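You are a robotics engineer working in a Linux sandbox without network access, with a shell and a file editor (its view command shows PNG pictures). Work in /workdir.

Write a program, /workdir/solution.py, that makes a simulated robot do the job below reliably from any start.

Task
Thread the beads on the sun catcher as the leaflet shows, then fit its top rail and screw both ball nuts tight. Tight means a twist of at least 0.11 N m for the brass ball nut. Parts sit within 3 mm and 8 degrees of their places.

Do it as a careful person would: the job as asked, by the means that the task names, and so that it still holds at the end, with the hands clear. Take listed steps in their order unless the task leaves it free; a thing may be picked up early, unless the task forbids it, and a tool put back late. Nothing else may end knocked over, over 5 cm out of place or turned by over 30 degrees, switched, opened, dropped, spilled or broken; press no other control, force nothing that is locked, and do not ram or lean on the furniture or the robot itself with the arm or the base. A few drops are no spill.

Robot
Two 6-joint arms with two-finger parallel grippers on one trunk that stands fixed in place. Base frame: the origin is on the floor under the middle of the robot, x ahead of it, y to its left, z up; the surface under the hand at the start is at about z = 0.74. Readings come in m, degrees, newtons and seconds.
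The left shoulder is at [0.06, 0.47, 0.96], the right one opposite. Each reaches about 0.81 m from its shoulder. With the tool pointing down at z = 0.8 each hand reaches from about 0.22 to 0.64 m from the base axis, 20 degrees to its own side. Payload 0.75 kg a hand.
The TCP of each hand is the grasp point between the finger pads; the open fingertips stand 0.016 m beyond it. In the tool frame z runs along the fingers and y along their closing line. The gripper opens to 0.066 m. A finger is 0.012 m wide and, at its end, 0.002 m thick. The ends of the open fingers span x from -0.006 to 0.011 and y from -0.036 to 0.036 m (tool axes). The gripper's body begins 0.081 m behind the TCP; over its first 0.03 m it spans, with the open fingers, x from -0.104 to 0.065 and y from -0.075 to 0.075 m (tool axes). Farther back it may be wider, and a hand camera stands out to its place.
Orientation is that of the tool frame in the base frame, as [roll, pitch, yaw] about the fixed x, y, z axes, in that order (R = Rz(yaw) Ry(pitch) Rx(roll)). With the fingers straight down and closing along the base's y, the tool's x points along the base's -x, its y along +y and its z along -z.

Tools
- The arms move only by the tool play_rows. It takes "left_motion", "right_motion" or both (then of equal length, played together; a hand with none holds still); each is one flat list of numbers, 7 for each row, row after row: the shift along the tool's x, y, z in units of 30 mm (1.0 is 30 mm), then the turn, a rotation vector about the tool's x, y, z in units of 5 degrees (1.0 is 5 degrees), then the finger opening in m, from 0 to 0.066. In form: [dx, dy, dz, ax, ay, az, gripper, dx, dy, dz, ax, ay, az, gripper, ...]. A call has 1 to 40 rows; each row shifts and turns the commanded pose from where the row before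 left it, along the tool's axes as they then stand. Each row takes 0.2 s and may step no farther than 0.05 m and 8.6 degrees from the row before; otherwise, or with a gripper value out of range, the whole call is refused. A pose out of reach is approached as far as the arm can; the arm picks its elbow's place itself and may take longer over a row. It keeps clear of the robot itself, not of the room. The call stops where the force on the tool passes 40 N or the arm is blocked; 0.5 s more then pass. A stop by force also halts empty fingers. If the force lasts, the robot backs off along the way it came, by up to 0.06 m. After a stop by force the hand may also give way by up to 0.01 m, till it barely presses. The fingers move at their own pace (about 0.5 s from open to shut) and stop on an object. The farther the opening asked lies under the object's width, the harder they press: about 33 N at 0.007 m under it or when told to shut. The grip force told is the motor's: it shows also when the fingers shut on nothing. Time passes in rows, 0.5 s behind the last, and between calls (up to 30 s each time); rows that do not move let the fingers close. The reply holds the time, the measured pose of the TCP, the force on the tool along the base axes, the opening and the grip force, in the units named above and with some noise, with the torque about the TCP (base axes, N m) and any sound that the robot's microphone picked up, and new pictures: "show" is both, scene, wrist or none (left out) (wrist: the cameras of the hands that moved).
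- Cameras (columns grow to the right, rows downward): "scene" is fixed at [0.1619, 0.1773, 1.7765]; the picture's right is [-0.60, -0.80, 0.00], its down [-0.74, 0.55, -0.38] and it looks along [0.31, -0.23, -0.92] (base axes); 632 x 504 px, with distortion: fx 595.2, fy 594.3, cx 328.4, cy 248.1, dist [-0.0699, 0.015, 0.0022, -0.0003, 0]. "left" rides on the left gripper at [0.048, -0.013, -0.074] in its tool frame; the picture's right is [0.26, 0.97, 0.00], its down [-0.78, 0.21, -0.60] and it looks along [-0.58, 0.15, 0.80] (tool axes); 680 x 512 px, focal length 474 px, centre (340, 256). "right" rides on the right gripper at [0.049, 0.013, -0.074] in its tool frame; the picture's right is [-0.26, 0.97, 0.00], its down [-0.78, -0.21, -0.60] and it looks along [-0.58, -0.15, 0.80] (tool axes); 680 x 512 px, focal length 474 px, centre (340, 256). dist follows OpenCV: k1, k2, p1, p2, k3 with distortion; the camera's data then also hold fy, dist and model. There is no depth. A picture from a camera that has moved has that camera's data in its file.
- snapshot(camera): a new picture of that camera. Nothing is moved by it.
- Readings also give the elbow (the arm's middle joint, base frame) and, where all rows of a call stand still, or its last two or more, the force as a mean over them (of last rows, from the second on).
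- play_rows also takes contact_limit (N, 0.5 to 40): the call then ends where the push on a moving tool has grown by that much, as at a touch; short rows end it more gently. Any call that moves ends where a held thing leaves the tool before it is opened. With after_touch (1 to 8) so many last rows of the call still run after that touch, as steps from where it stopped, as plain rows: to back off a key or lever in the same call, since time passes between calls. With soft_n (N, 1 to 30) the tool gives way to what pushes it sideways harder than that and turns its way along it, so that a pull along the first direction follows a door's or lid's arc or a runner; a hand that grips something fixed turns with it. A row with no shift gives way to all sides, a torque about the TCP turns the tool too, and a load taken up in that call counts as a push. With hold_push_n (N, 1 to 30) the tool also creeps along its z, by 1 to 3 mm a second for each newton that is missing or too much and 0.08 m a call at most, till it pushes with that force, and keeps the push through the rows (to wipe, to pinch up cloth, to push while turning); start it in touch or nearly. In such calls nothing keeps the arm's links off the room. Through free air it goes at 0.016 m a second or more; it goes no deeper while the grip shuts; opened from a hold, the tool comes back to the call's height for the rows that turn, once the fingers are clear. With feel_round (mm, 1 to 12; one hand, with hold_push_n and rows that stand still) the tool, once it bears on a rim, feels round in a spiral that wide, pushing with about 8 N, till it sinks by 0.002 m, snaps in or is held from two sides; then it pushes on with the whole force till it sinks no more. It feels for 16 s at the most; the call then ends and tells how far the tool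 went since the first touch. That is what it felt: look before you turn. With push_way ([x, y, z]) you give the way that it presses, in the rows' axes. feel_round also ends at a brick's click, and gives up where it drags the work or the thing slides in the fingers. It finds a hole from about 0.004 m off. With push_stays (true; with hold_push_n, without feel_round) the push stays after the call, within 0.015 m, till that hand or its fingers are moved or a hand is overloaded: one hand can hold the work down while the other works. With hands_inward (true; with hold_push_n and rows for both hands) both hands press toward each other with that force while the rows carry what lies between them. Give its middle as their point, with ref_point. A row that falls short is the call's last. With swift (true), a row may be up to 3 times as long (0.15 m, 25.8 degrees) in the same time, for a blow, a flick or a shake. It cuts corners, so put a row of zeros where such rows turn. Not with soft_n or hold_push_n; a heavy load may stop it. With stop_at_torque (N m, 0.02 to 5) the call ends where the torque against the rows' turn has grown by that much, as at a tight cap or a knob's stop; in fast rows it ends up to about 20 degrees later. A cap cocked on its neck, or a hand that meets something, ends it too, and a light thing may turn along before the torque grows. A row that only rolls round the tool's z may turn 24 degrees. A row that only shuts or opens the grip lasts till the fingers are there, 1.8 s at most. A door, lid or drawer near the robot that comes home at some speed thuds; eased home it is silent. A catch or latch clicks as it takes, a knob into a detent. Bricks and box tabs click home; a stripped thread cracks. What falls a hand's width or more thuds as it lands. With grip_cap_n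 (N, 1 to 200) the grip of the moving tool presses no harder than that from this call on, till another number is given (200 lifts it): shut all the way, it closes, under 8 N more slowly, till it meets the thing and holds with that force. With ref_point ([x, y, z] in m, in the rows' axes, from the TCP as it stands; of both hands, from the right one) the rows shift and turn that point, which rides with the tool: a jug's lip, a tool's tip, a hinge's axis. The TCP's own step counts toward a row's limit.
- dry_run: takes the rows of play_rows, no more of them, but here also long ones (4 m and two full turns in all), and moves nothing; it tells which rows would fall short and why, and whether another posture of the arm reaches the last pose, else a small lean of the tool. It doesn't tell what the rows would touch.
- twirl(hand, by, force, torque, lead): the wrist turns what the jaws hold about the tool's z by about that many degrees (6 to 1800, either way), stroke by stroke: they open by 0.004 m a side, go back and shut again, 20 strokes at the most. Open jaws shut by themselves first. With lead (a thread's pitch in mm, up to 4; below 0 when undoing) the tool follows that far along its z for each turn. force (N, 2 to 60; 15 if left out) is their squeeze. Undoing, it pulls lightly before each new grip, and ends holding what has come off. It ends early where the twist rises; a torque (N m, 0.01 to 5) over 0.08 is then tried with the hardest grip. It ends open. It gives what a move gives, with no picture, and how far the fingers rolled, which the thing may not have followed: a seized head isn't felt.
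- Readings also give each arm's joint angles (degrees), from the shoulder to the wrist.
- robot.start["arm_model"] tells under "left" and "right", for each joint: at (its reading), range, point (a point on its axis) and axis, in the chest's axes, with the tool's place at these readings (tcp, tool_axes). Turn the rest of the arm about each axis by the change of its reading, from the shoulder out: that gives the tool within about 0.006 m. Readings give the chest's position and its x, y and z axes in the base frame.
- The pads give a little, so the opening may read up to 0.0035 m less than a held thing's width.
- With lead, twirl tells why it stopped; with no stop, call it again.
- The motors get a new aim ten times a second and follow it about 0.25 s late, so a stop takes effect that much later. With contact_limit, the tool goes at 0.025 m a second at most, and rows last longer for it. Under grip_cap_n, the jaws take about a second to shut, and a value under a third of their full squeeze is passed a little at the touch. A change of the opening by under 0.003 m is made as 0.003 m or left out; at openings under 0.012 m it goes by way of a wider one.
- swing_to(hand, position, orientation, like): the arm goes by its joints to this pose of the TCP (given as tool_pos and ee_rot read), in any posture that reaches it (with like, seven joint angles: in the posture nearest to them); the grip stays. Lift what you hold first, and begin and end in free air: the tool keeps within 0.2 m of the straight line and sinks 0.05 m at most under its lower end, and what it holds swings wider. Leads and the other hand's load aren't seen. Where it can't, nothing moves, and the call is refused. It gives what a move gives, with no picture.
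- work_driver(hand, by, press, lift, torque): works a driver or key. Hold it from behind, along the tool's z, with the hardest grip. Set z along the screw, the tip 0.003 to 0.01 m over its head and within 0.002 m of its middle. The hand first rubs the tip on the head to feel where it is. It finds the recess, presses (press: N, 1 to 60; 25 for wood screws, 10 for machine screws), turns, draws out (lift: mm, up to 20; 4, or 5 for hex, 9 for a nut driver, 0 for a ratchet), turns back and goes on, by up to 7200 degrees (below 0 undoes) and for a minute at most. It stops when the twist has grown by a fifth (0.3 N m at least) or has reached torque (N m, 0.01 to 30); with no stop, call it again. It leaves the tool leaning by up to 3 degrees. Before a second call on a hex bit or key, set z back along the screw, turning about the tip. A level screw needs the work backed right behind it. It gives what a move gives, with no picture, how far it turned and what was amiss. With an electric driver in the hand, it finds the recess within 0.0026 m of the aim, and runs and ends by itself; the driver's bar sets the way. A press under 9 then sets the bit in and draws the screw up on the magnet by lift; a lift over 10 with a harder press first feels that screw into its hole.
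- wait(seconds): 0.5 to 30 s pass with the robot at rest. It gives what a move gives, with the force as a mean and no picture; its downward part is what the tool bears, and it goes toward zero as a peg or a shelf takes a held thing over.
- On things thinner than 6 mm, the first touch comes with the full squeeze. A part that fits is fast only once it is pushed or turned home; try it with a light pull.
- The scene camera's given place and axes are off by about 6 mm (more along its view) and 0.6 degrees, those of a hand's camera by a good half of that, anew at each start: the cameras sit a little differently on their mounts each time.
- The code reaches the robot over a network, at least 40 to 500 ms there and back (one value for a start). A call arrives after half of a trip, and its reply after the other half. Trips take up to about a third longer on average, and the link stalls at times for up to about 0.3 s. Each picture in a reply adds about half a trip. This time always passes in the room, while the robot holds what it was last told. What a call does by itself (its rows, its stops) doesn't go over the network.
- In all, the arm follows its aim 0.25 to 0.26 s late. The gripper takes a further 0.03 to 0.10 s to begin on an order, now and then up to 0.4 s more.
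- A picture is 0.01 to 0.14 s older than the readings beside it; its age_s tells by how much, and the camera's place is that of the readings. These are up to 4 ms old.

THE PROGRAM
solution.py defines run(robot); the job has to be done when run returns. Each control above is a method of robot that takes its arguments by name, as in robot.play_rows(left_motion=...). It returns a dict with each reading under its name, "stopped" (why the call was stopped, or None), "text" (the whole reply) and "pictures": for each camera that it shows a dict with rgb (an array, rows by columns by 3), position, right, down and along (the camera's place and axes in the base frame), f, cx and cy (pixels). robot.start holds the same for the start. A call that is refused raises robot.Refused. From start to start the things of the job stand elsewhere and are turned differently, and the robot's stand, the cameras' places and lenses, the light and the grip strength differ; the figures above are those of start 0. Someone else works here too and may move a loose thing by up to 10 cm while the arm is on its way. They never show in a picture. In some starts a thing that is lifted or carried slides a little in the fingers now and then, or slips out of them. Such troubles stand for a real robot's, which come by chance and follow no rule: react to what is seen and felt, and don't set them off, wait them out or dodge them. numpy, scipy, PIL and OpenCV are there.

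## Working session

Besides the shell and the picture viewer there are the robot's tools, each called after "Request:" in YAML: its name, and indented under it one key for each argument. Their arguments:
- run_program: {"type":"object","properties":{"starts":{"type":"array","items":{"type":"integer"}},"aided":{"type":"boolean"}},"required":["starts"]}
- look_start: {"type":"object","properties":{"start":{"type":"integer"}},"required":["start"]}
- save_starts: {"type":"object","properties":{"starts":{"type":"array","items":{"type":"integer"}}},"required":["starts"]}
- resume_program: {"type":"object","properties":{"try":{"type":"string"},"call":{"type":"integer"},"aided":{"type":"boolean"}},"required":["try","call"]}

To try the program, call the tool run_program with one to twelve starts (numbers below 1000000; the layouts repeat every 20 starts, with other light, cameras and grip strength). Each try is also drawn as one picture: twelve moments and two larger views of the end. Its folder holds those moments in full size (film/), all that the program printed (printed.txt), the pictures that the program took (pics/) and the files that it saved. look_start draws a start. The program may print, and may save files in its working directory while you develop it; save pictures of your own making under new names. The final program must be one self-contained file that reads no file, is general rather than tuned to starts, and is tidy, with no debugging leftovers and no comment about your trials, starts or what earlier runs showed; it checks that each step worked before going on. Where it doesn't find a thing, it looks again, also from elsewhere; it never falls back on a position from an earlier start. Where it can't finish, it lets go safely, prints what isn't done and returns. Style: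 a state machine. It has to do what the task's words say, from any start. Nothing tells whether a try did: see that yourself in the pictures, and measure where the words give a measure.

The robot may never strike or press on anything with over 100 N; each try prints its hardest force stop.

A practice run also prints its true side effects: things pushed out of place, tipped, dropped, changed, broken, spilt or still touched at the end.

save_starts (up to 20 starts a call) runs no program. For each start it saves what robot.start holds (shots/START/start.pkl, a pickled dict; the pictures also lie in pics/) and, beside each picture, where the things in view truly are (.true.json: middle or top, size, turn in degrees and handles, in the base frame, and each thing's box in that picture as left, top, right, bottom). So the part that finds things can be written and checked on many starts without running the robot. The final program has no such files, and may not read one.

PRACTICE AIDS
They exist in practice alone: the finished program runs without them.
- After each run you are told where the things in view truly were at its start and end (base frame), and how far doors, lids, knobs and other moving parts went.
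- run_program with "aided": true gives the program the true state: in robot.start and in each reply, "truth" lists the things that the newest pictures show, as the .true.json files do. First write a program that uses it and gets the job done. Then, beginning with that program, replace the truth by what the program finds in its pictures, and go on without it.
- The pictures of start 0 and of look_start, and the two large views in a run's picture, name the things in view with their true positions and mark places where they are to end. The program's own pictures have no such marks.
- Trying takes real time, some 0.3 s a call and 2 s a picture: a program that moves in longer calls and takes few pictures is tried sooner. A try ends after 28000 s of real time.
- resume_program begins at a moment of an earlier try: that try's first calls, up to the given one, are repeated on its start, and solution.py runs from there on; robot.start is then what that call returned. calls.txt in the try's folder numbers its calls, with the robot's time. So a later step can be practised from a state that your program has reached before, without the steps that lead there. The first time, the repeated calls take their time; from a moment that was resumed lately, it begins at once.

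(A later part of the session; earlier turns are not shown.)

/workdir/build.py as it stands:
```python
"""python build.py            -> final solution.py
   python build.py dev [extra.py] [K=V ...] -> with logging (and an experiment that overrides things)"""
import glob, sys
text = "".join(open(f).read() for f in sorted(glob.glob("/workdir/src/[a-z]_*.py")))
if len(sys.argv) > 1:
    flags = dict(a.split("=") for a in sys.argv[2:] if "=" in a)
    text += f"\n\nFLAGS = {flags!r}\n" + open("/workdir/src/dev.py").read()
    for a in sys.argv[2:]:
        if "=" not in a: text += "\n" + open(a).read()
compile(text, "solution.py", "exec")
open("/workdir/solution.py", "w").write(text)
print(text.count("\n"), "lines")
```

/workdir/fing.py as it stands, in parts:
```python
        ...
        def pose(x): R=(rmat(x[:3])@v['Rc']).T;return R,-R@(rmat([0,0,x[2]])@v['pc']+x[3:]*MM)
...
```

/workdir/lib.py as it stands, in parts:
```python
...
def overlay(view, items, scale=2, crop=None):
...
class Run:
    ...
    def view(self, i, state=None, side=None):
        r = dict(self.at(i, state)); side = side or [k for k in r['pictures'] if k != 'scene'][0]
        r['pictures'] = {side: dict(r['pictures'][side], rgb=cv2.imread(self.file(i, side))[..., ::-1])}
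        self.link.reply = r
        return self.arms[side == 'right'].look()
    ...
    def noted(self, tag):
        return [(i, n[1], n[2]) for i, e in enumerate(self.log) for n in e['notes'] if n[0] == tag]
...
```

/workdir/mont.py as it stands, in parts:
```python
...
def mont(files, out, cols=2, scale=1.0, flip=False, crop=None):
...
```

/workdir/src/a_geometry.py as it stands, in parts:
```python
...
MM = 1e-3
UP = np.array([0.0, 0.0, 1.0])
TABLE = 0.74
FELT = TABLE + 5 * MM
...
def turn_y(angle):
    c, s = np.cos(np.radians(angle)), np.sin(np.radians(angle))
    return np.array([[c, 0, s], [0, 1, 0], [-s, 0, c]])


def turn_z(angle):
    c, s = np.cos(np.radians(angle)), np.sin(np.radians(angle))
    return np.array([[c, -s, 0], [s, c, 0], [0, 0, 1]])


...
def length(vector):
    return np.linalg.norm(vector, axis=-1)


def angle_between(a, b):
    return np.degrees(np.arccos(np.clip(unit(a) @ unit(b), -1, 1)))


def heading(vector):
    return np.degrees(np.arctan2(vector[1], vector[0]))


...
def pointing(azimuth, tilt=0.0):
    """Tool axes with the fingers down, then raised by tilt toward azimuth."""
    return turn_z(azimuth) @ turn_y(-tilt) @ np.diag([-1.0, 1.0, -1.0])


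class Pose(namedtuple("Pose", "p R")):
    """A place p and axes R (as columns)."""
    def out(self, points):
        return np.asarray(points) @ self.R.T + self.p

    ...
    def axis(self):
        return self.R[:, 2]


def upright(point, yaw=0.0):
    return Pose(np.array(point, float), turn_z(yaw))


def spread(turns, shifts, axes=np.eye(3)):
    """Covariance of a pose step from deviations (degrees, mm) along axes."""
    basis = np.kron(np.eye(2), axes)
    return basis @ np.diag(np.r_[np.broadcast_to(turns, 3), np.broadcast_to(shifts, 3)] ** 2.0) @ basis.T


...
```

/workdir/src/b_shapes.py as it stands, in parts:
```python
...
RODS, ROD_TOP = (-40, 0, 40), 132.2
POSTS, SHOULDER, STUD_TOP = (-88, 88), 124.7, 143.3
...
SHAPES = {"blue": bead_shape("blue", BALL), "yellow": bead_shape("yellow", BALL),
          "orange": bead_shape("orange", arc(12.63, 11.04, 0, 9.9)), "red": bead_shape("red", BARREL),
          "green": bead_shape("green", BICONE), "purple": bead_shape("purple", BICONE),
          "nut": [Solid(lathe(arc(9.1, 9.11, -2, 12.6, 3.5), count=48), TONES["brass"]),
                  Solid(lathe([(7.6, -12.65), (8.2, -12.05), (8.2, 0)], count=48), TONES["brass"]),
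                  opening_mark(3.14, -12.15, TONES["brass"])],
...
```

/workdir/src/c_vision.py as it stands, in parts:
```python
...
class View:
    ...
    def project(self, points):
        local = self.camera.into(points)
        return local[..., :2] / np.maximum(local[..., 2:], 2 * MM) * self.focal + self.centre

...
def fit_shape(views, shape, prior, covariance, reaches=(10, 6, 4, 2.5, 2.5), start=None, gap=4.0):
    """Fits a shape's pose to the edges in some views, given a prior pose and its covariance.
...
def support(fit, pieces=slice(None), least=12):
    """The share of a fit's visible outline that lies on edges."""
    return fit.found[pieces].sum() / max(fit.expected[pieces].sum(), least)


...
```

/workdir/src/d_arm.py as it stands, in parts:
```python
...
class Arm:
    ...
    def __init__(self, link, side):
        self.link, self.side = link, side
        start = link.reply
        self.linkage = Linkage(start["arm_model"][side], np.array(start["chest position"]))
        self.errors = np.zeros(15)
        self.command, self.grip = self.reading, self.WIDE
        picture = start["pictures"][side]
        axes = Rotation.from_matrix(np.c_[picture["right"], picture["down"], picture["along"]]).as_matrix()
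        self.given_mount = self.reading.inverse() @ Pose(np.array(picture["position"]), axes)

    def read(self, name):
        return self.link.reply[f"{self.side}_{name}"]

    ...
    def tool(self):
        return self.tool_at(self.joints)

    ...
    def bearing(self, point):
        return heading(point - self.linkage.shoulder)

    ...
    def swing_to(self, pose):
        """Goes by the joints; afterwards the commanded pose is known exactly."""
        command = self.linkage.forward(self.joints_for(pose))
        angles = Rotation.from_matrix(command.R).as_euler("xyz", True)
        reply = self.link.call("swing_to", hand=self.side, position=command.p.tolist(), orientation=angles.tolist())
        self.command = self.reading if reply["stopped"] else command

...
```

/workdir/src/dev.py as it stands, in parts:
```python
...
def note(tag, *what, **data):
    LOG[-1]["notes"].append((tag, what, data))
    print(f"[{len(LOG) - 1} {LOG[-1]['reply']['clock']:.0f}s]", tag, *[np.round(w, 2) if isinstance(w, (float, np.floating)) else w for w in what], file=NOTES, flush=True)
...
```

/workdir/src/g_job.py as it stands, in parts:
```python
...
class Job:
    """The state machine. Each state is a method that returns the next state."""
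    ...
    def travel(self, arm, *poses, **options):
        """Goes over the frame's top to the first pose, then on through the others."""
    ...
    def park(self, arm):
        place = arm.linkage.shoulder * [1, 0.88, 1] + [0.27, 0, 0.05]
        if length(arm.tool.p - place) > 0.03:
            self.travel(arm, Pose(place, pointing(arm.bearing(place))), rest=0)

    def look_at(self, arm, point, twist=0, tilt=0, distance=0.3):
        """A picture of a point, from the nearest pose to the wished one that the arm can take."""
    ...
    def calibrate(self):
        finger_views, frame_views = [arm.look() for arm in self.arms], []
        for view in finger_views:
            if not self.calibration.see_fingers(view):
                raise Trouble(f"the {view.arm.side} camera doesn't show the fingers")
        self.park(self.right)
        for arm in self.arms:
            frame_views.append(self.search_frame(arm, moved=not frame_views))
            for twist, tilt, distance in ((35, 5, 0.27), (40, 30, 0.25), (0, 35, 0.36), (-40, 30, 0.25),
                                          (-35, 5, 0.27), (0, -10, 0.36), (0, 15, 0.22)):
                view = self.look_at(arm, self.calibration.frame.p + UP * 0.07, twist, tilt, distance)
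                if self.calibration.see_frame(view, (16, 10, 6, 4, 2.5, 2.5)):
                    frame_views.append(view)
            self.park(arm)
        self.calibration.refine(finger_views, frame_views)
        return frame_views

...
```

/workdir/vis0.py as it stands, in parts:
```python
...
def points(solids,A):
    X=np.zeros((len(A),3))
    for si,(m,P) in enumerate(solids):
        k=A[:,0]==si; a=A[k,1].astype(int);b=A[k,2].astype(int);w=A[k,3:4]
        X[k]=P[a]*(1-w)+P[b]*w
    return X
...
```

View /workdir/start0/pics/000_scene.png

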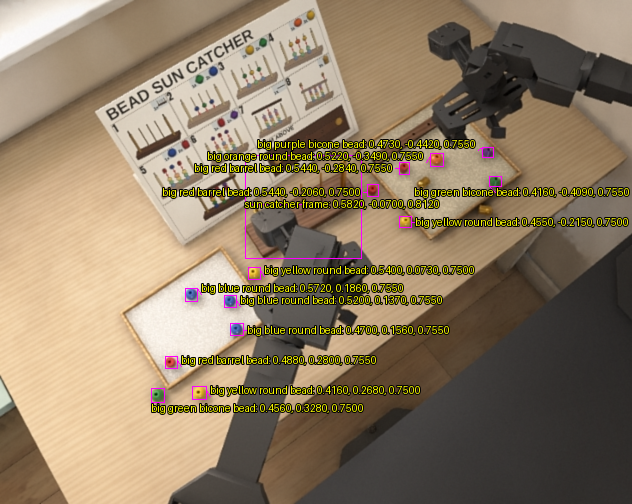

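```bash
cd /workdir && ls runs tmp && cat mont.py && python - <<'E'
import json,glob
f=sorted(glob.glob('shots/4/pics/*scene*.true.json'))[0]
d=json.load(open(f))
for t in (d if isinstance(d,list) else d.get('things',d)): print(t)
E
ls runs/006_start0; head -30 runs/006_start0/calls.txt | cut -c1-200
```

```text
runs:
002_start0
003_start13
004_start13
004_start19
004_start8
005_start12
006_start0
006_start11
006_start16
006_start4
007_start2
007_start7
008_start2
009_start2
010_start12
010_start2

tmp:
fits.pkl
fits2.pkl
fits3.pkl
m.png
m2.png
scenes0.png
scenes12.png
scenes16.png
scenes4.png
scenes8.png
import sys, cv2, numpy as np, os
def mont(files, out, cols=2, scale=1.0, flip=False, crop=None):
    ims=[]
    for f in files:
        im=cv2.imread(f) if isinstance(f,str) else f
        if crop: im=im[crop[1]:crop[3],crop[0]:crop[2]]
        if flip: im=im[::-1,::-1]
        im=cv2.resize(im,None,fx=scale,fy=scale,interpolation=cv2.INTER_CUBIC if scale>1 else cv2.INTER_AREA).copy()
        if isinstance(f,str): cv2.putText(im,os.path.basename(f)[:-4],(4,16),0,0.5,(255,0,255),1)
        ims.append(im)
    h=max(i.shape[0] for i in ims); w=max(i.shape[1] for i in ims)
    rows=(len(ims)+cols-1)//cols
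    M=np.zeros((rows*h,cols*w,3),np.uint8)
    for k,i in enumerate(ims): M[k//cols*h:k//cols*h+i.shape[0],k%cols*w:k%cols*w+i.shape[1]]=i
    cv2.imwrite(out,M)
if __name__=='__main__':
    import argparse
    a=argparse.ArgumentParser(); a.add_argument('files',nargs='+'); a.add_argument('-o',default='tmp/m.png'); a.add_argument('-c',type=int,default=2); a.add_argument('-s',type=float,default=1); a.add_argument('-f',action='store_true'); a.add_argument('--crop',type=int,nargs=4)
    a=a.parse_args(); mont(a.files,a.o,a.c,a.s,a.f,a.crop)
{'name': 'sun catcher frame', 'centre': [0.44, 0.012, 0.812], 'size': [0.22, 0.07, 0.144], 'yaw': -31.0, 'tilt': 0, 'foot_top_z': [0.74, 0.884], 'box': [264, 192, 370, 315]}
{'name': 'big blue round bead', 'centre': [0.524, 0.214, 0.755], 'size': [0.023, 0.023, 0.02], 'yaw': 36.0, 'tilt': 0, 'foot_top_z': [0.745, 0.765], 'box': [202, 319, 217, 333]}
{'name': 'big green bicone bead', 'centre': [0.408, 0.21, 0.755], 'size': [0.024, 0.024, 0.02], 'yaw': 85.0, 'tilt': 0, 'foot_top_z': [0.745, 0.765], 'box': [273, 334, 290, 350]}
{'name': 'big yellow round bead', 'centre': [0.436, -0.32, 0.755], 'size': [0.023, 0.023, 0.02], 'yaw': 57.0, 'tilt': 0, 'foot_top_z': [0.745, 0.765], 'box': [366, 206, 376, 216]}
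{'name': 'big red barrel bead', 'centre': [0.45, -0.12, 0.75], 'size': [0.02, 0.02, 0.02], 'yaw': -161.0, 'tilt': 180, 'foot_top_z': [0.74, 0.76], 'box': [329, 241, 339, 254]}
{'name': 'big purple bicone bead', 'centre': [0.479, 0.159, 0.755], 'size': [0.024, 0.024, 0.02], 'yaw': -33.0, 'tilt': 0, 'foot_top_z': [0.745, 0.765], 'box': [246, 307, 261, 321]}
{'name': 'big green bicone bead', 'centre': [0.441, -0.438, 0.75], 'size': [0.024, 0.024, 0.02], 'yaw': 103.0, 'tilt': 0, 'foot_top_z': [0.74, 0.76], 'box': [379, 192, 388, 199]}
{'name': 'big yellow round bead', 'centre': [0.477, 0.32, 0.755], 'size': [0.023, 0.023, 0.02], 'yaw': 175.0, 'tilt': 0, 'foot_top_z': [0.745, 0.765], 'box': [188, 367, 205, 385]}
{'name': 'big orange round bead', 'centre': [0.433, -0.236, 0.755], 'size': [0.027, 0.027, 0.02], 'yaw': -41.0, 'tilt': 0, 'foot_top_z': [0.745, 0.765], 'box': [354, 220, 367, 230]}
{'name': 'big blue round bead', 'centre': [0.456, 0.216, 0.755], 'size': [0.023, 0.023, 0.02], 'yaw': -77.0, 'tilt': 0, 'foot_top_z': [0.745, 0.765], 'box': [242, 329, 257, 345]}
{'name': 'big red barrel bead', 'centre': [0.393, -0.3, 0.755], 'size': [0.02, 0.02, 0.02], 'yaw': 116.0, 'tilt': 0, 'foot_top_z': [0.745, 0.765], 'box': [383, 212, 391, 222]}
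{'name': 'big blue round bead', 'centre': [0.502, 0.26, 0.755], 'size': [0.023, 0.023, 0.02], 'yaw': -176.0, 'tilt': 0, 'foot_top_z': [0.745, 0.765], 'box': [197, 338, 214, 355]}
{'name': 'big green bicone bead', 'centre': [0.422, 0.277, 0.755], 'size': [0.024, 0.024, 0.02], 'yaw': 155.0, 'tilt': 0, 'foot_top_z': [0.745, 0.765], 'box': [241, 358, 259, 375]}
{'name': 'big yellow round bead', 'centre': [0.36, 0.151, 0.75], 'size': [0.023, 0.023, 0.02], 'yaw': -163.0, 'tilt': 76, 'foot_top_z': [0.733, 0.767], 'box': [320, 322, 335, 337]}
{'name': 'big red barrel bead', 'centre': [0.378, 0.381, 0.75], 'size': [0.02, 0.02, 0.02], 'yaw': 21.0, 'tilt': 0, 'foot_top_z': [0.74, 0.76], 'box': [233, 420, 249, 442]}
{'name': 'big purple bicone bead', 'centre': [0.333, -0.316, 0.75], 'size': [0.024, 0.024, 0.02], 'yaw': 155.0, 'tilt': 0, 'foot_top_z': [0.74, 0.76], 'box': [410, 215, 421, 226]}
calls.txt
film
film.png
log.pkl
pics
printed.txt
solution.py
1 1.7 s play_rows
2 4.7 s play_rows
3 7.8 s play_rows
4 9.5 s play_rows
5 12.8 s play_rows
6 15.9 s play_rows
7 18.1 s play_rows
8 20.2 s play_rows
9 22.2 s play_rows
10 25.7 s play_rows
11 28.5 s play_rows
12 31.3 s play_rows
13 33.0 s play_rows
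14 36.2 s play_rows
15 39.3 s play_rows
16 41.1 s play_rows
17 43.8 s play_rows
18 45.9 s play_rows
19 48.9 s play_rows
20 50.9 s play_rows
21 53.2 s play_rows
22 55.5 s play_rows
23 57.8 s play_rows
24 61.6 s play_rows
25 66.9 s play_rows
26 74.0 s play_rows
27 78.1 s play_rows
28 79.9 s play_rows
29 82.2 s play_rows
30 84.5 s play_rows
```

```bash
cd /workdir && cat > src/e_parts.py <<'E'


# ------------------------------------------------------------------- parts

def balls_along(a, b, radius):
    """Balls (x, y, z, radius) that cover a stick from a to b."""
    count = int(length(np.subtract(b, a)) / max(radius, 3 * MM)) + 2
    return np.c_[np.linspace(a, b, count), np.full(count, radius)]


def placed(balls, pose):
    return np.c_[pose.out(balls[:, :3]), balls[:, 3]]


def frame_balls(rods=RODS):
    sticks = ([((-99, y, 11), (99, y, 11), 13) for y in (-24, 0, 24)]
              + [((x, 0, 22), (x, 0, ROD_TOP - 2), 2) for x in rods]
              + [((x, 0, 22), (x, 0, STUD_TOP - 4), 5) for x in POSTS])
    return np.vstack([balls_along(np.array(a) * MM, np.array(b) * MM, r * MM) for a, b, r in sticks])


class Part:
    """A bead, a nut or the rail."""

    def __init__(self, kind, pose):
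        self.kind, self.pose, self.shape = kind, pose, SHAPES[kind]
        self.points = np.vstack([solid.points for solid in self.shape if solid.facing is None])
        self.width = 2 * self.points[:, 1].max()

    def __str__(self):
        return self.kind if self.kind in ("nut", "rail") else f"{self.kind} bead"

    @property
    def balls(self):
        if self.kind == "rail":
            return np.vstack([balls_along([-0.097, y, 0], [0.097, y, 0], 5.5 * MM) for y in (-6 * MM, 6 * MM)])
        if self.kind == "nut":
            return np.array([[0, 0, 3.5, 9.1], [0, 0, -6, 9.1]]) * MM
        return np.array([[0, 0, 0, self.width / 2]])

    @property
    def stands(self):
        return angle_between(self.pose.axis, UP) < 20

    def resting(self, point, axes, floor):
        """Its pose over a point when it rests on a floor with these axes."""
        return Pose(np.r_[point[:2], floor - np.min(self.points @ axes[2])], axes)

    def righted(self, pose):
        """The same pose, told with z upward where the part is alike both ways round."""
        flip = pose.axis[2] < 0 and self.kind != "nut"
        return Pose(pose.p, pose.R * [1, -1, -1]) if flip else pose

    def fit(self, views, prior, covariance, reaches=(12, 7, 4, 2.5, 2.5)):
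        """A fit of the part and its merit; a hole counts more, as it tells most about the axis."""
        fit = fit_shape(views, self.shape, prior, covariance, reaches, gap=3.0)
        weights = np.array([1 if solid.facing is None else 2 for solid in self.shape])
        return fit, (1.5 * fit.found - 0.5 * fit.expected) @ weights

    def locate(self, views, floor):
        """Finds the part near its last place, however it lies on the floor; returns whether it is there."""
        if self.kind == "rail":
            guesses = [turn_z(heading(self.pose.R[:, 0]))]
        else:
            leans = (97,) if self.kind == "nut" else (62, 90, 118)
            last = 360 if self.kind == "nut" else 180
            guesses = [np.eye(3)] + [turn_z(yaw) @ turn_y(lean) for lean in leans for yaw in range(0, last, 30)]
            guesses += [turn_y(180)] * (self.kind == "nut")
        turns = (1, 1, 4) if self.kind == "rail" else 10
        fits = [self.fit(views, self.resting(self.pose.p, axes, floor), spread(turns, (5, 5, 1)), (18, 10, 6, 3, 2.5))
                for axes in guesses]
        best = max(fits, key=lambda fit: fit[1])[0].pose
        fit, _ = self.fit(views, self.resting(best.p, best.R, floor), spread(turns, (2, 2, 0.7)), (5, 3, 2.5))
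        if support(fit, least=60) < 0.4:
            return False
        self.pose, self.last_fit = self.righted(fit.pose), fit
        return True
E
cat > t3.py <<'E'
from lib import *
ims=[]
for s in (0,4,11,16):
    R=Run(f'006_start{s}')
    for i,w,d in R.noted('close'):
        t=d['t']; name=t['name']
        kind=[k for k in SHAPES if k in name][0]
        v=R.view(i); c=np.array(t['centre'])
        rng=np.random.default_rng(i)
        p=Part(kind,upright(c+np.r_[rng.normal(0,.002,2),0],t['yaw']+rng.normal(0,2)))
        floor=FELT if c[2]>(.7525 if kind not in('rail','nut') else .7475 if kind=='rail' else .7515) else TABLE
        t0=time.time(); ok=p.locate([v],floor)
        if not ok: print(s,i,name,'FAIL');continue
        f=p.last_fit
        print(s,i,kind,'tilt',t['tilt'],'yaw',t['yaw'],'| est',round(angle_between(p.pose.axis,UP)),round(heading(p.pose.axis if kind!='rail' else p.pose.R[:,0])),((p.pose.p-c)/MM).round(1),f.found.astype(int),f.expected.astype(int),round(time.time()-t0,1))
        if kind!='rail' and (t['tilt'] not in(0,180) or not p.stands): ims.append(overlay(v,[(p.shape,p.pose)],2,(v.project(p.pose.p),60)))
mont(ims,'tmp/m.png',8,.8)
E
python t3.py
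```

```text
0 24 blue tilt 0 yaw 157.0 | est 0 -153 [-2.4  1.9 -0.3] [56 16  0] [78 19  0] 0.1
0 25 blue tilt 0 yaw 157.0 | est 0 0 [-2.2  1.5 -0.5] [51 16  0] [80 16  0] 0.1
0 26 big blue round bead FAIL
0 32 big yellow round bead FAIL
0 33 big yellow round bead FAIL
0 34 big yellow round bead FAIL
0 35 red tilt 0 yaw 140.0 | est 1 -135 [ 0.4  1.3 -0.1] [44 17  0] [71 19  0] 0.1
0 36 red tilt 0 yaw 140.0 | est 0 -31 [ 0.4  1.5 -0.1] [74 11  0] [83 16  0] 0.1
0 37 red tilt 0 yaw 140.0 | est 1 -107 [ 0.6  1.3 -0. ] [50 16  0] [82 16  0] 0.1
0 38 green tilt 0 yaw -36.0 | est 1 -172 [ 1.9  0.7 -0.2] [66 16  0] [80 19  0] 0.1
0 39 green tilt 0 yaw -36.0 | est 0 -88 [ 2.2  0.6 -0.2] [38 10  0] [77 15  0] 0.1
0 40 green tilt 0 yaw -36.0 | est 1 37 [ 1.5  0.3 -0.1] [41 14  0] [80 16  0] 0.1
0 41 orange tilt 0 yaw -44.0 | est 0 -1 [ 0.8  1.4 -0. ] [81 19  0] [92 19  0] 0.1
0 42 orange tilt 0 yaw -44.0 | est 1 -98 [ 1.3  1.3 -0.1] [85 14  0] [91 16  0] 0.1
0 43 orange tilt 0 yaw -44.0 | est 0 -100 [ 1.1  1.1 -0.1] [59 11  0] [89 16  0] 0.1
0 44 purple tilt 0 yaw -26.0 | est 1 -153 [ 1.7  1.4 -0.1] [69 13  0] [81 19  0] 0.1
0 45 purple tilt 0 yaw -26.0 | est 2 -82 [ 1.5  1.6 -0.2] [39 15  0] [80 16  0] 0.1
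0 46 purple tilt 0 yaw -26.0 | est 1 71 [ 1.4  0.9 -0.3] [43  8  0] [77 15  0] 0.1
0 47 rail tilt 0 yaw -90.0 | est 1 -90 [ 0.9  2.2 -0.1] [199  14  15  12  15  14] [228  21  20  16  16  16] 0.0
0 48 rail tilt 0 yaw -90.0 | est 1 -90 [1.4 2.4 0.4] [85  0 10  0 12  9] [115   0  13   0  14  12] 0.0
0 49 rail tilt 0 yaw -90.0 | est 2 -90 [0.8 1.3 0.5] [110   9   0  10  11  14] [132  12   0  11  14  17] 0.0
0 50 nut tilt 88 yaw -86.0 | est 102 89 [0.5 1.3 0.6] [34 36  0] [39 44  0] 0.1
0 51 nut tilt 88 yaw -86.0 | est 88 94 [ 1.5  1.2 -0.1] [29 38  0] [41 41  0] 0.1
0 52 nut tilt 88 yaw -86.0 | est 87 94 [0.7 0.9 0.1] [30 35 16] [36 44 19] 0.1
4 25 blue tilt 0 yaw 36.0 | est 0 -138 [ 1.9 -0.3 -0.2] [42 14  0] [79 19  0] 0.1
4 26 big blue round bead FAIL
4 27 blue tilt 0 yaw 36.0 | est 1 73 [ 1.8 -0.9 -0.1] [37 10  0] [81 16  0] 0.1
4 28 yellow tilt 76 yaw -163.0 | est 71 133 [1.9 0.1 0.6] [47  9  0] [82 16  0] 0.1
4 29 yellow tilt 76 yaw -163.0 | est 78 138 [2.1 0.6 0.2] [54 13  0] [82 17  0] 0.1
4 30 yellow tilt 76 yaw -163.0 | est 65 129 [ 0.9 -0.4  0.4] [46  6  0] [82 17  0] 0.1
4 36 yellow tilt 0 yaw 57.0 | est 0 136 [ 0.  -0.2 -0.2] [71 19  0] [78 19  0] 0.1
4 37 yellow tilt 0 yaw 57.0 | est 0 138 [ 0.2  0.7 -0.2] [69 15  0] [79 16  0] 0.1
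4 38 yellow tilt 0 yaw 57.0 | est 1 -137 [ 0.  -0.7 -0.2] [61 15  0] [82 16  0] 0.1
4 39 red tilt 180 yaw -161.0 | est 0 72 [ 1.4 -0.6  0.1] [50 13  0] [72 19  0] 0.1
4 40 red tilt 180 yaw -161.0 | est 0 -11 [ 0.8  0.  -0. ] [72 15  0] [81 15  0] 0.1
4 41 red tilt 180 yaw -161.0 | est 0 -176 [ 1.3 -0.6 -0.1] [67 15  0] [82 16  0] 0.1
4 42 green tilt 0 yaw 103.0 | est 1 157 [-0.6 -0.4 -0.1] [73 12  0] [83 20  0] 0.1
4 43 green tilt 0 yaw 103.0 | est 1 -49 [-1.1  1.  -0.1] [40 14  0] [77 15  0] 0.1
4 44 big green bicone bead FAIL
4 45 orange tilt 0 yaw -41.0 | est 0 117 [ 0.8  0.  -0.4] [76 14  0] [92 19  0] 0.1
4 46 orange tilt 0 yaw -41.0 | est 1 169 [ 0.7  0.6 -0.5] [71 16  0] [89 16  0] 0.1
4 47 orange tilt 0 yaw -41.0 | est 1 -124 [ 0.9 -0.1 -0.5] [77 14  0] [90 16  0] 0.1
4 48 purple tilt 0 yaw 155.0 | est 1 -173 [ 0.3  0.6 -0.1] [76 11  0] [83 19  0] 0.1
4 49 purple tilt 0 yaw 155.0 | est 0 -162 [-0.6  1.9 -0. ] [37 16  0] [78 16  0] 0.1
4 50 purple tilt 0 yaw 155.0 | est 1 153 [ 0.4 -0.4 -0.2] [40 16  0] [79 16  0] 0.1
11 24 big blue round bead FAIL
11 25 big blue round bead FAIL
11 26 big blue round bead FAIL
11 27 big yellow round bead FAIL
11 33 big yellow round bead FAIL
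11 34 yellow tilt 0 yaw 80.0 | est 1 80 [-5.1  2.6 -0.2] [70 13  0] [83 16  0] 0.1
11 35 yellow tilt 0 yaw 80.0 | est 1 -155 [-5.1  0.9 -0.2] [62 15  0] [82 16  0] 0.1
11 36 red tilt 0 yaw -178.0 | est 0 -130 [-4.9  1.9 -0.2] [52 15  0] [73 20  0] 0.1
11 37 red tilt 0 yaw -178.0 | est 0 78 [-5.   3.1 -0.4] [62 15  0] [85 16  0] 0.1
11 38 big red barrel bead FAIL
11 39 green tilt 0 yaw -112.0 | est 1 -178 [-4.6  2.  -0.1] [79 20  0] [85 20  0] 0.1
11 40 big green bicone bead FAIL
11 41 green tilt 0 yaw -112.0 | est 1 129 [-4.7  0.9 -0.2] [28 15  0] [80 16  0] 0.1
11 42 big orange round bead FAIL
11 43 orange tilt 0 yaw 34.0 | est 1 124 [-5.1  2.9 -0.5] [74 12  0] [94 16  0] 0.1
11 44 big orange round bead FAIL
11 45 purple tilt 0 yaw 49.0 | est 1 133 [-4.3  0.7  0. ] [78 11  0] [84 20  0] 0.1
11 46 purple tilt 0 yaw 49.0 | est 1 106 [-3.8  1.9 -0.3] [34 15  0] [80 16  0] 0.1
11 47 purple tilt 0 yaw 49.0 | est 2 158 [-4.1  0.8 -0.2] [35 10  0] [80 16  0] 0.1
16 24 blue tilt 104 yaw -53.0 | est 79 65 [1.2 3.5 0.2] [47  0  0] [79  0  0] 0.1
16 25 blue tilt 104 yaw -53.0 | est 77 70 [1.7 3.4 0.1] [54 13  0] [78 18  0] 0.1
16 26 big blue round bead FAIL
16 32 yellow tilt 0 yaw 16.0 | est 0 -26 [2.5 2.8 0.3] [54 19  0] [80 19  0] 0.1
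16 33 yellow tilt 0 yaw 16.0 | est 1 -22 [2.2 3.2 0.2] [70 15  0] [83 16  0] 0.1
16 34 yellow tilt 0 yaw 16.0 | est 1 65 [2.4 2.2 0.3] [62 15  0] [82 16  0] 0.1
16 35 red tilt 0 yaw -4.0 | est 0 138 [ 3.7  2.6 -0.1] [58 18  0] [75 20  0] 0.1
16 36 red tilt 0 yaw -4.0 | est 67 -28 [2.6 3.4 0.8] [46  0  0] [87 15  0] 0.1
16 37 red tilt 0 yaw -4.0 | est 0 -148 [ 4.1  2.6 -0.1] [50 12  0] [83 16  0] 0.1
16 38 green tilt 0 yaw 51.0 | est 1 174 [ 3.7  1.9 -0.2] [76 16  0] [84 20  0] 0.1
16 39 green tilt 0 yaw 51.0 | est 1 -39 [ 3.6  2.5 -0.1] [34 14  0] [81 16  0] 0.1
16 40 big green bicone bead FAIL
16 41 orange tilt 0 yaw -156.0 | est 0 66 [2.3 3.  0.2] [80 19  0] [97 20  0] 0.1
16 42 orange tilt 0 yaw -156.0 | est 0 -3 [2.1 3.5 0.1] [69 14  0] [95 17  0] 0.1
16 43 orange tilt 0 yaw -156.0 | est 1 74 [2.5 3.1 0.1] [69 14  0] [92 16  0] 0.1
16 44 purple tilt 0 yaw 20.0 | est 1 152 [5.4 2.2 0. ] [68 15  0] [84 20  0] 0.1
16 45 big purple bicone bead FAIL
16 46 purple tilt 0 yaw 20.0 | est 1 25 [ 5.5  2.2 -0.1] [38 10  0] [79 15  0] 0.1
16 47 rail tilt 0 yaw -85.0 | est 1 -84 [4.1 2.7 0.1] [165   7  13  14  16  16] [217  16  19  17  16  16] 0.0
16 48 rail tilt 0 yaw -85.0 | est 1 -84 [3.9 3.2 0.5] [85  0 11  0 11  9] [106   0  12   0  14  11] 0.0
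16 49 rail tilt 0 yaw -85.0 | est 2 -85 [4.1 2.5 0.5] [147   8   0   9  12  15] [171   9   0  12  14  17] 0.0
```

```bash
cd /workdir && cat > t4.py <<'E'
from lib import *
ims=[]
for s,ids in ((0,(26,32,33,34)),(4,(26,44)),(11,(24,25,27,38,40,42)),(16,(26,36,40,45))):
    R=Run(f'006_start{s}')
    for i,w,d in R.noted('close'):
        if i not in ids: continue
        t=d['t']; name=t['name']
        kind=[k for k in SHAPES if k in name][0]
        v=R.view(i); c=np.array(t['centre'])
        p=Part(kind,upright(c,t['yaw']))
        ims.append(overlay(v,[(p.shape,p.pose)],2,(v.project(p.pose.p),80)))
mont(ims,'tmp/m.png',4,.9)
E
python t4.py
```

```text
(no output)
```

View /workdir/tmp/m.png

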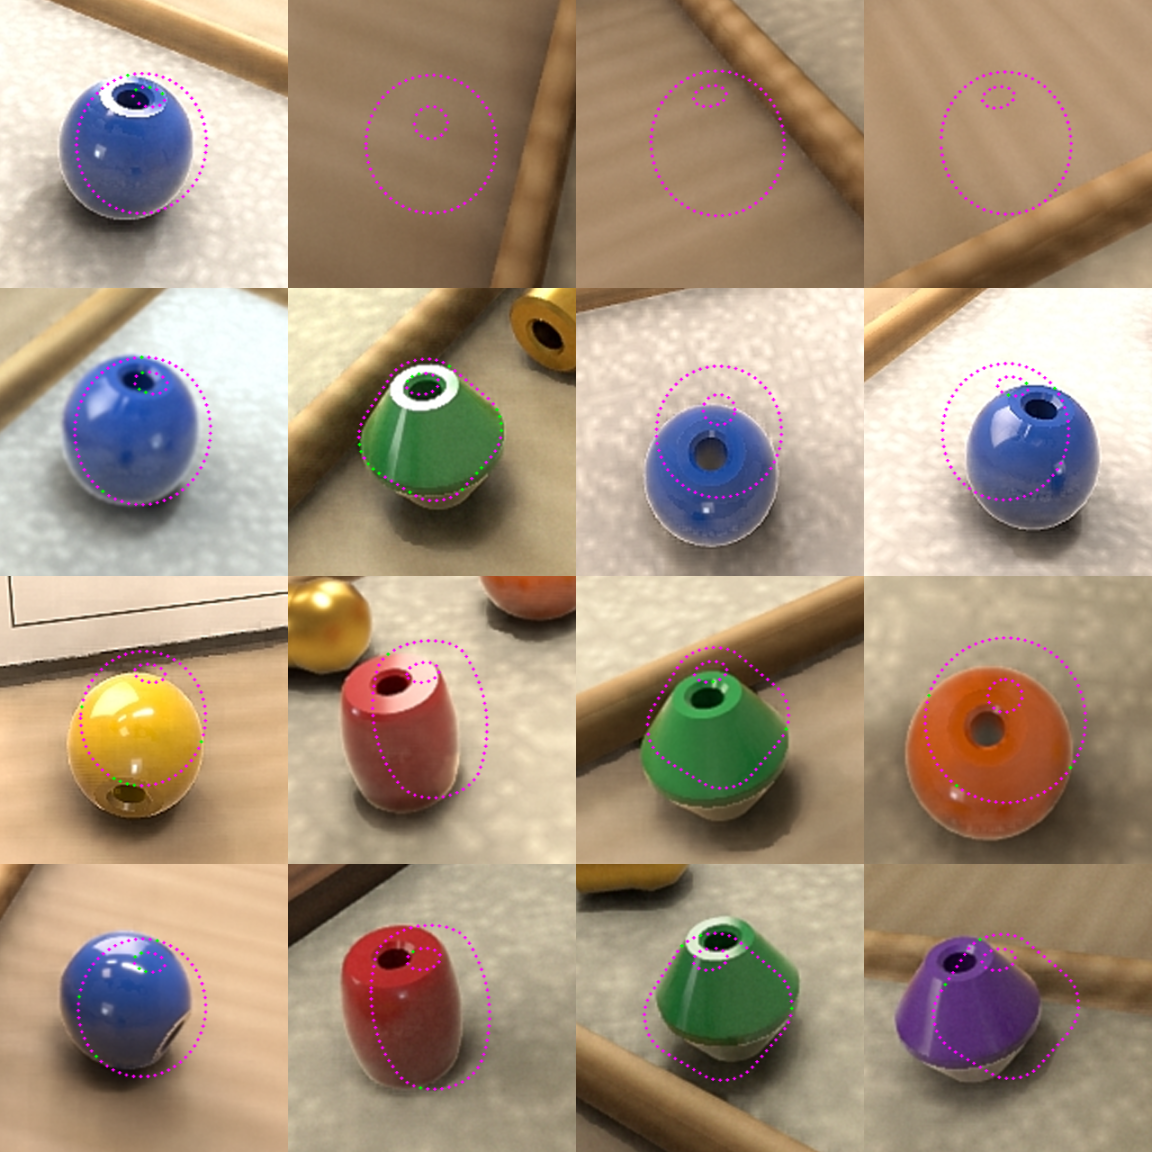

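```bash
cd /workdir && python - <<'E'
import re
s=open('src/g_job.py').read()
s=s.replace('''        self.park(self.right)
        for arm in self.arms:
            frame_views''','''        for arm in self.arms[::-1]:
            arm.swing_to(arm.home)
        for arm in self.arms:
            frame_views''')
s=s.replace('''        place = arm.linkage.shoulder * [1, 0.88, 1] + [0.27, 0, 0.05]
        if length(arm.tool.p - place) > 0.03:
            self.travel(arm, Pose(place, pointing(arm.bearing(place))), rest=0)
''','''        if length(arm.tool.p - arm.home.p) > 0.03:
            self.travel(arm, arm.home, rest=0)
''')
open('src/g_job.py','w').write(s)
s=open('src/d_arm.py').read()
s=s.replace('''        self.command, self.grip = self.reading, self.WIDE
''','''        self.command, self.grip = self.reading, self.WIDE
        place = self.linkage.shoulder * [1, 0.88, 1] + [0.27, 0, 0.05]
        self.home = Pose(place, pointing(self.bearing(place)))
''')
open('src/d_arm.py','w').write(s)
E
cat > e3.py <<'E'
def work(self):
    V=self.calibrate(); note('calibrated',len(V),self.calibration.place,self.left.errors,self.right.errors)
    for arm,pts in((self.left,((.38,.30),(.55,.30),(.55,.12),(.38,.12),(.30,-.02))),(self.right,((.38,-.44),(.55,-.44),(.55,-.25),(.38,-.25),(.30,-.14)))):
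        for x,y in pts:
            self.look_at(arm,np.array([x,y,TABLE]),0,-5,0.34);note('survey')
        self.park(arm)
Job.work=work
E
python build.py dev e3.py
```

```text
944 lines
```

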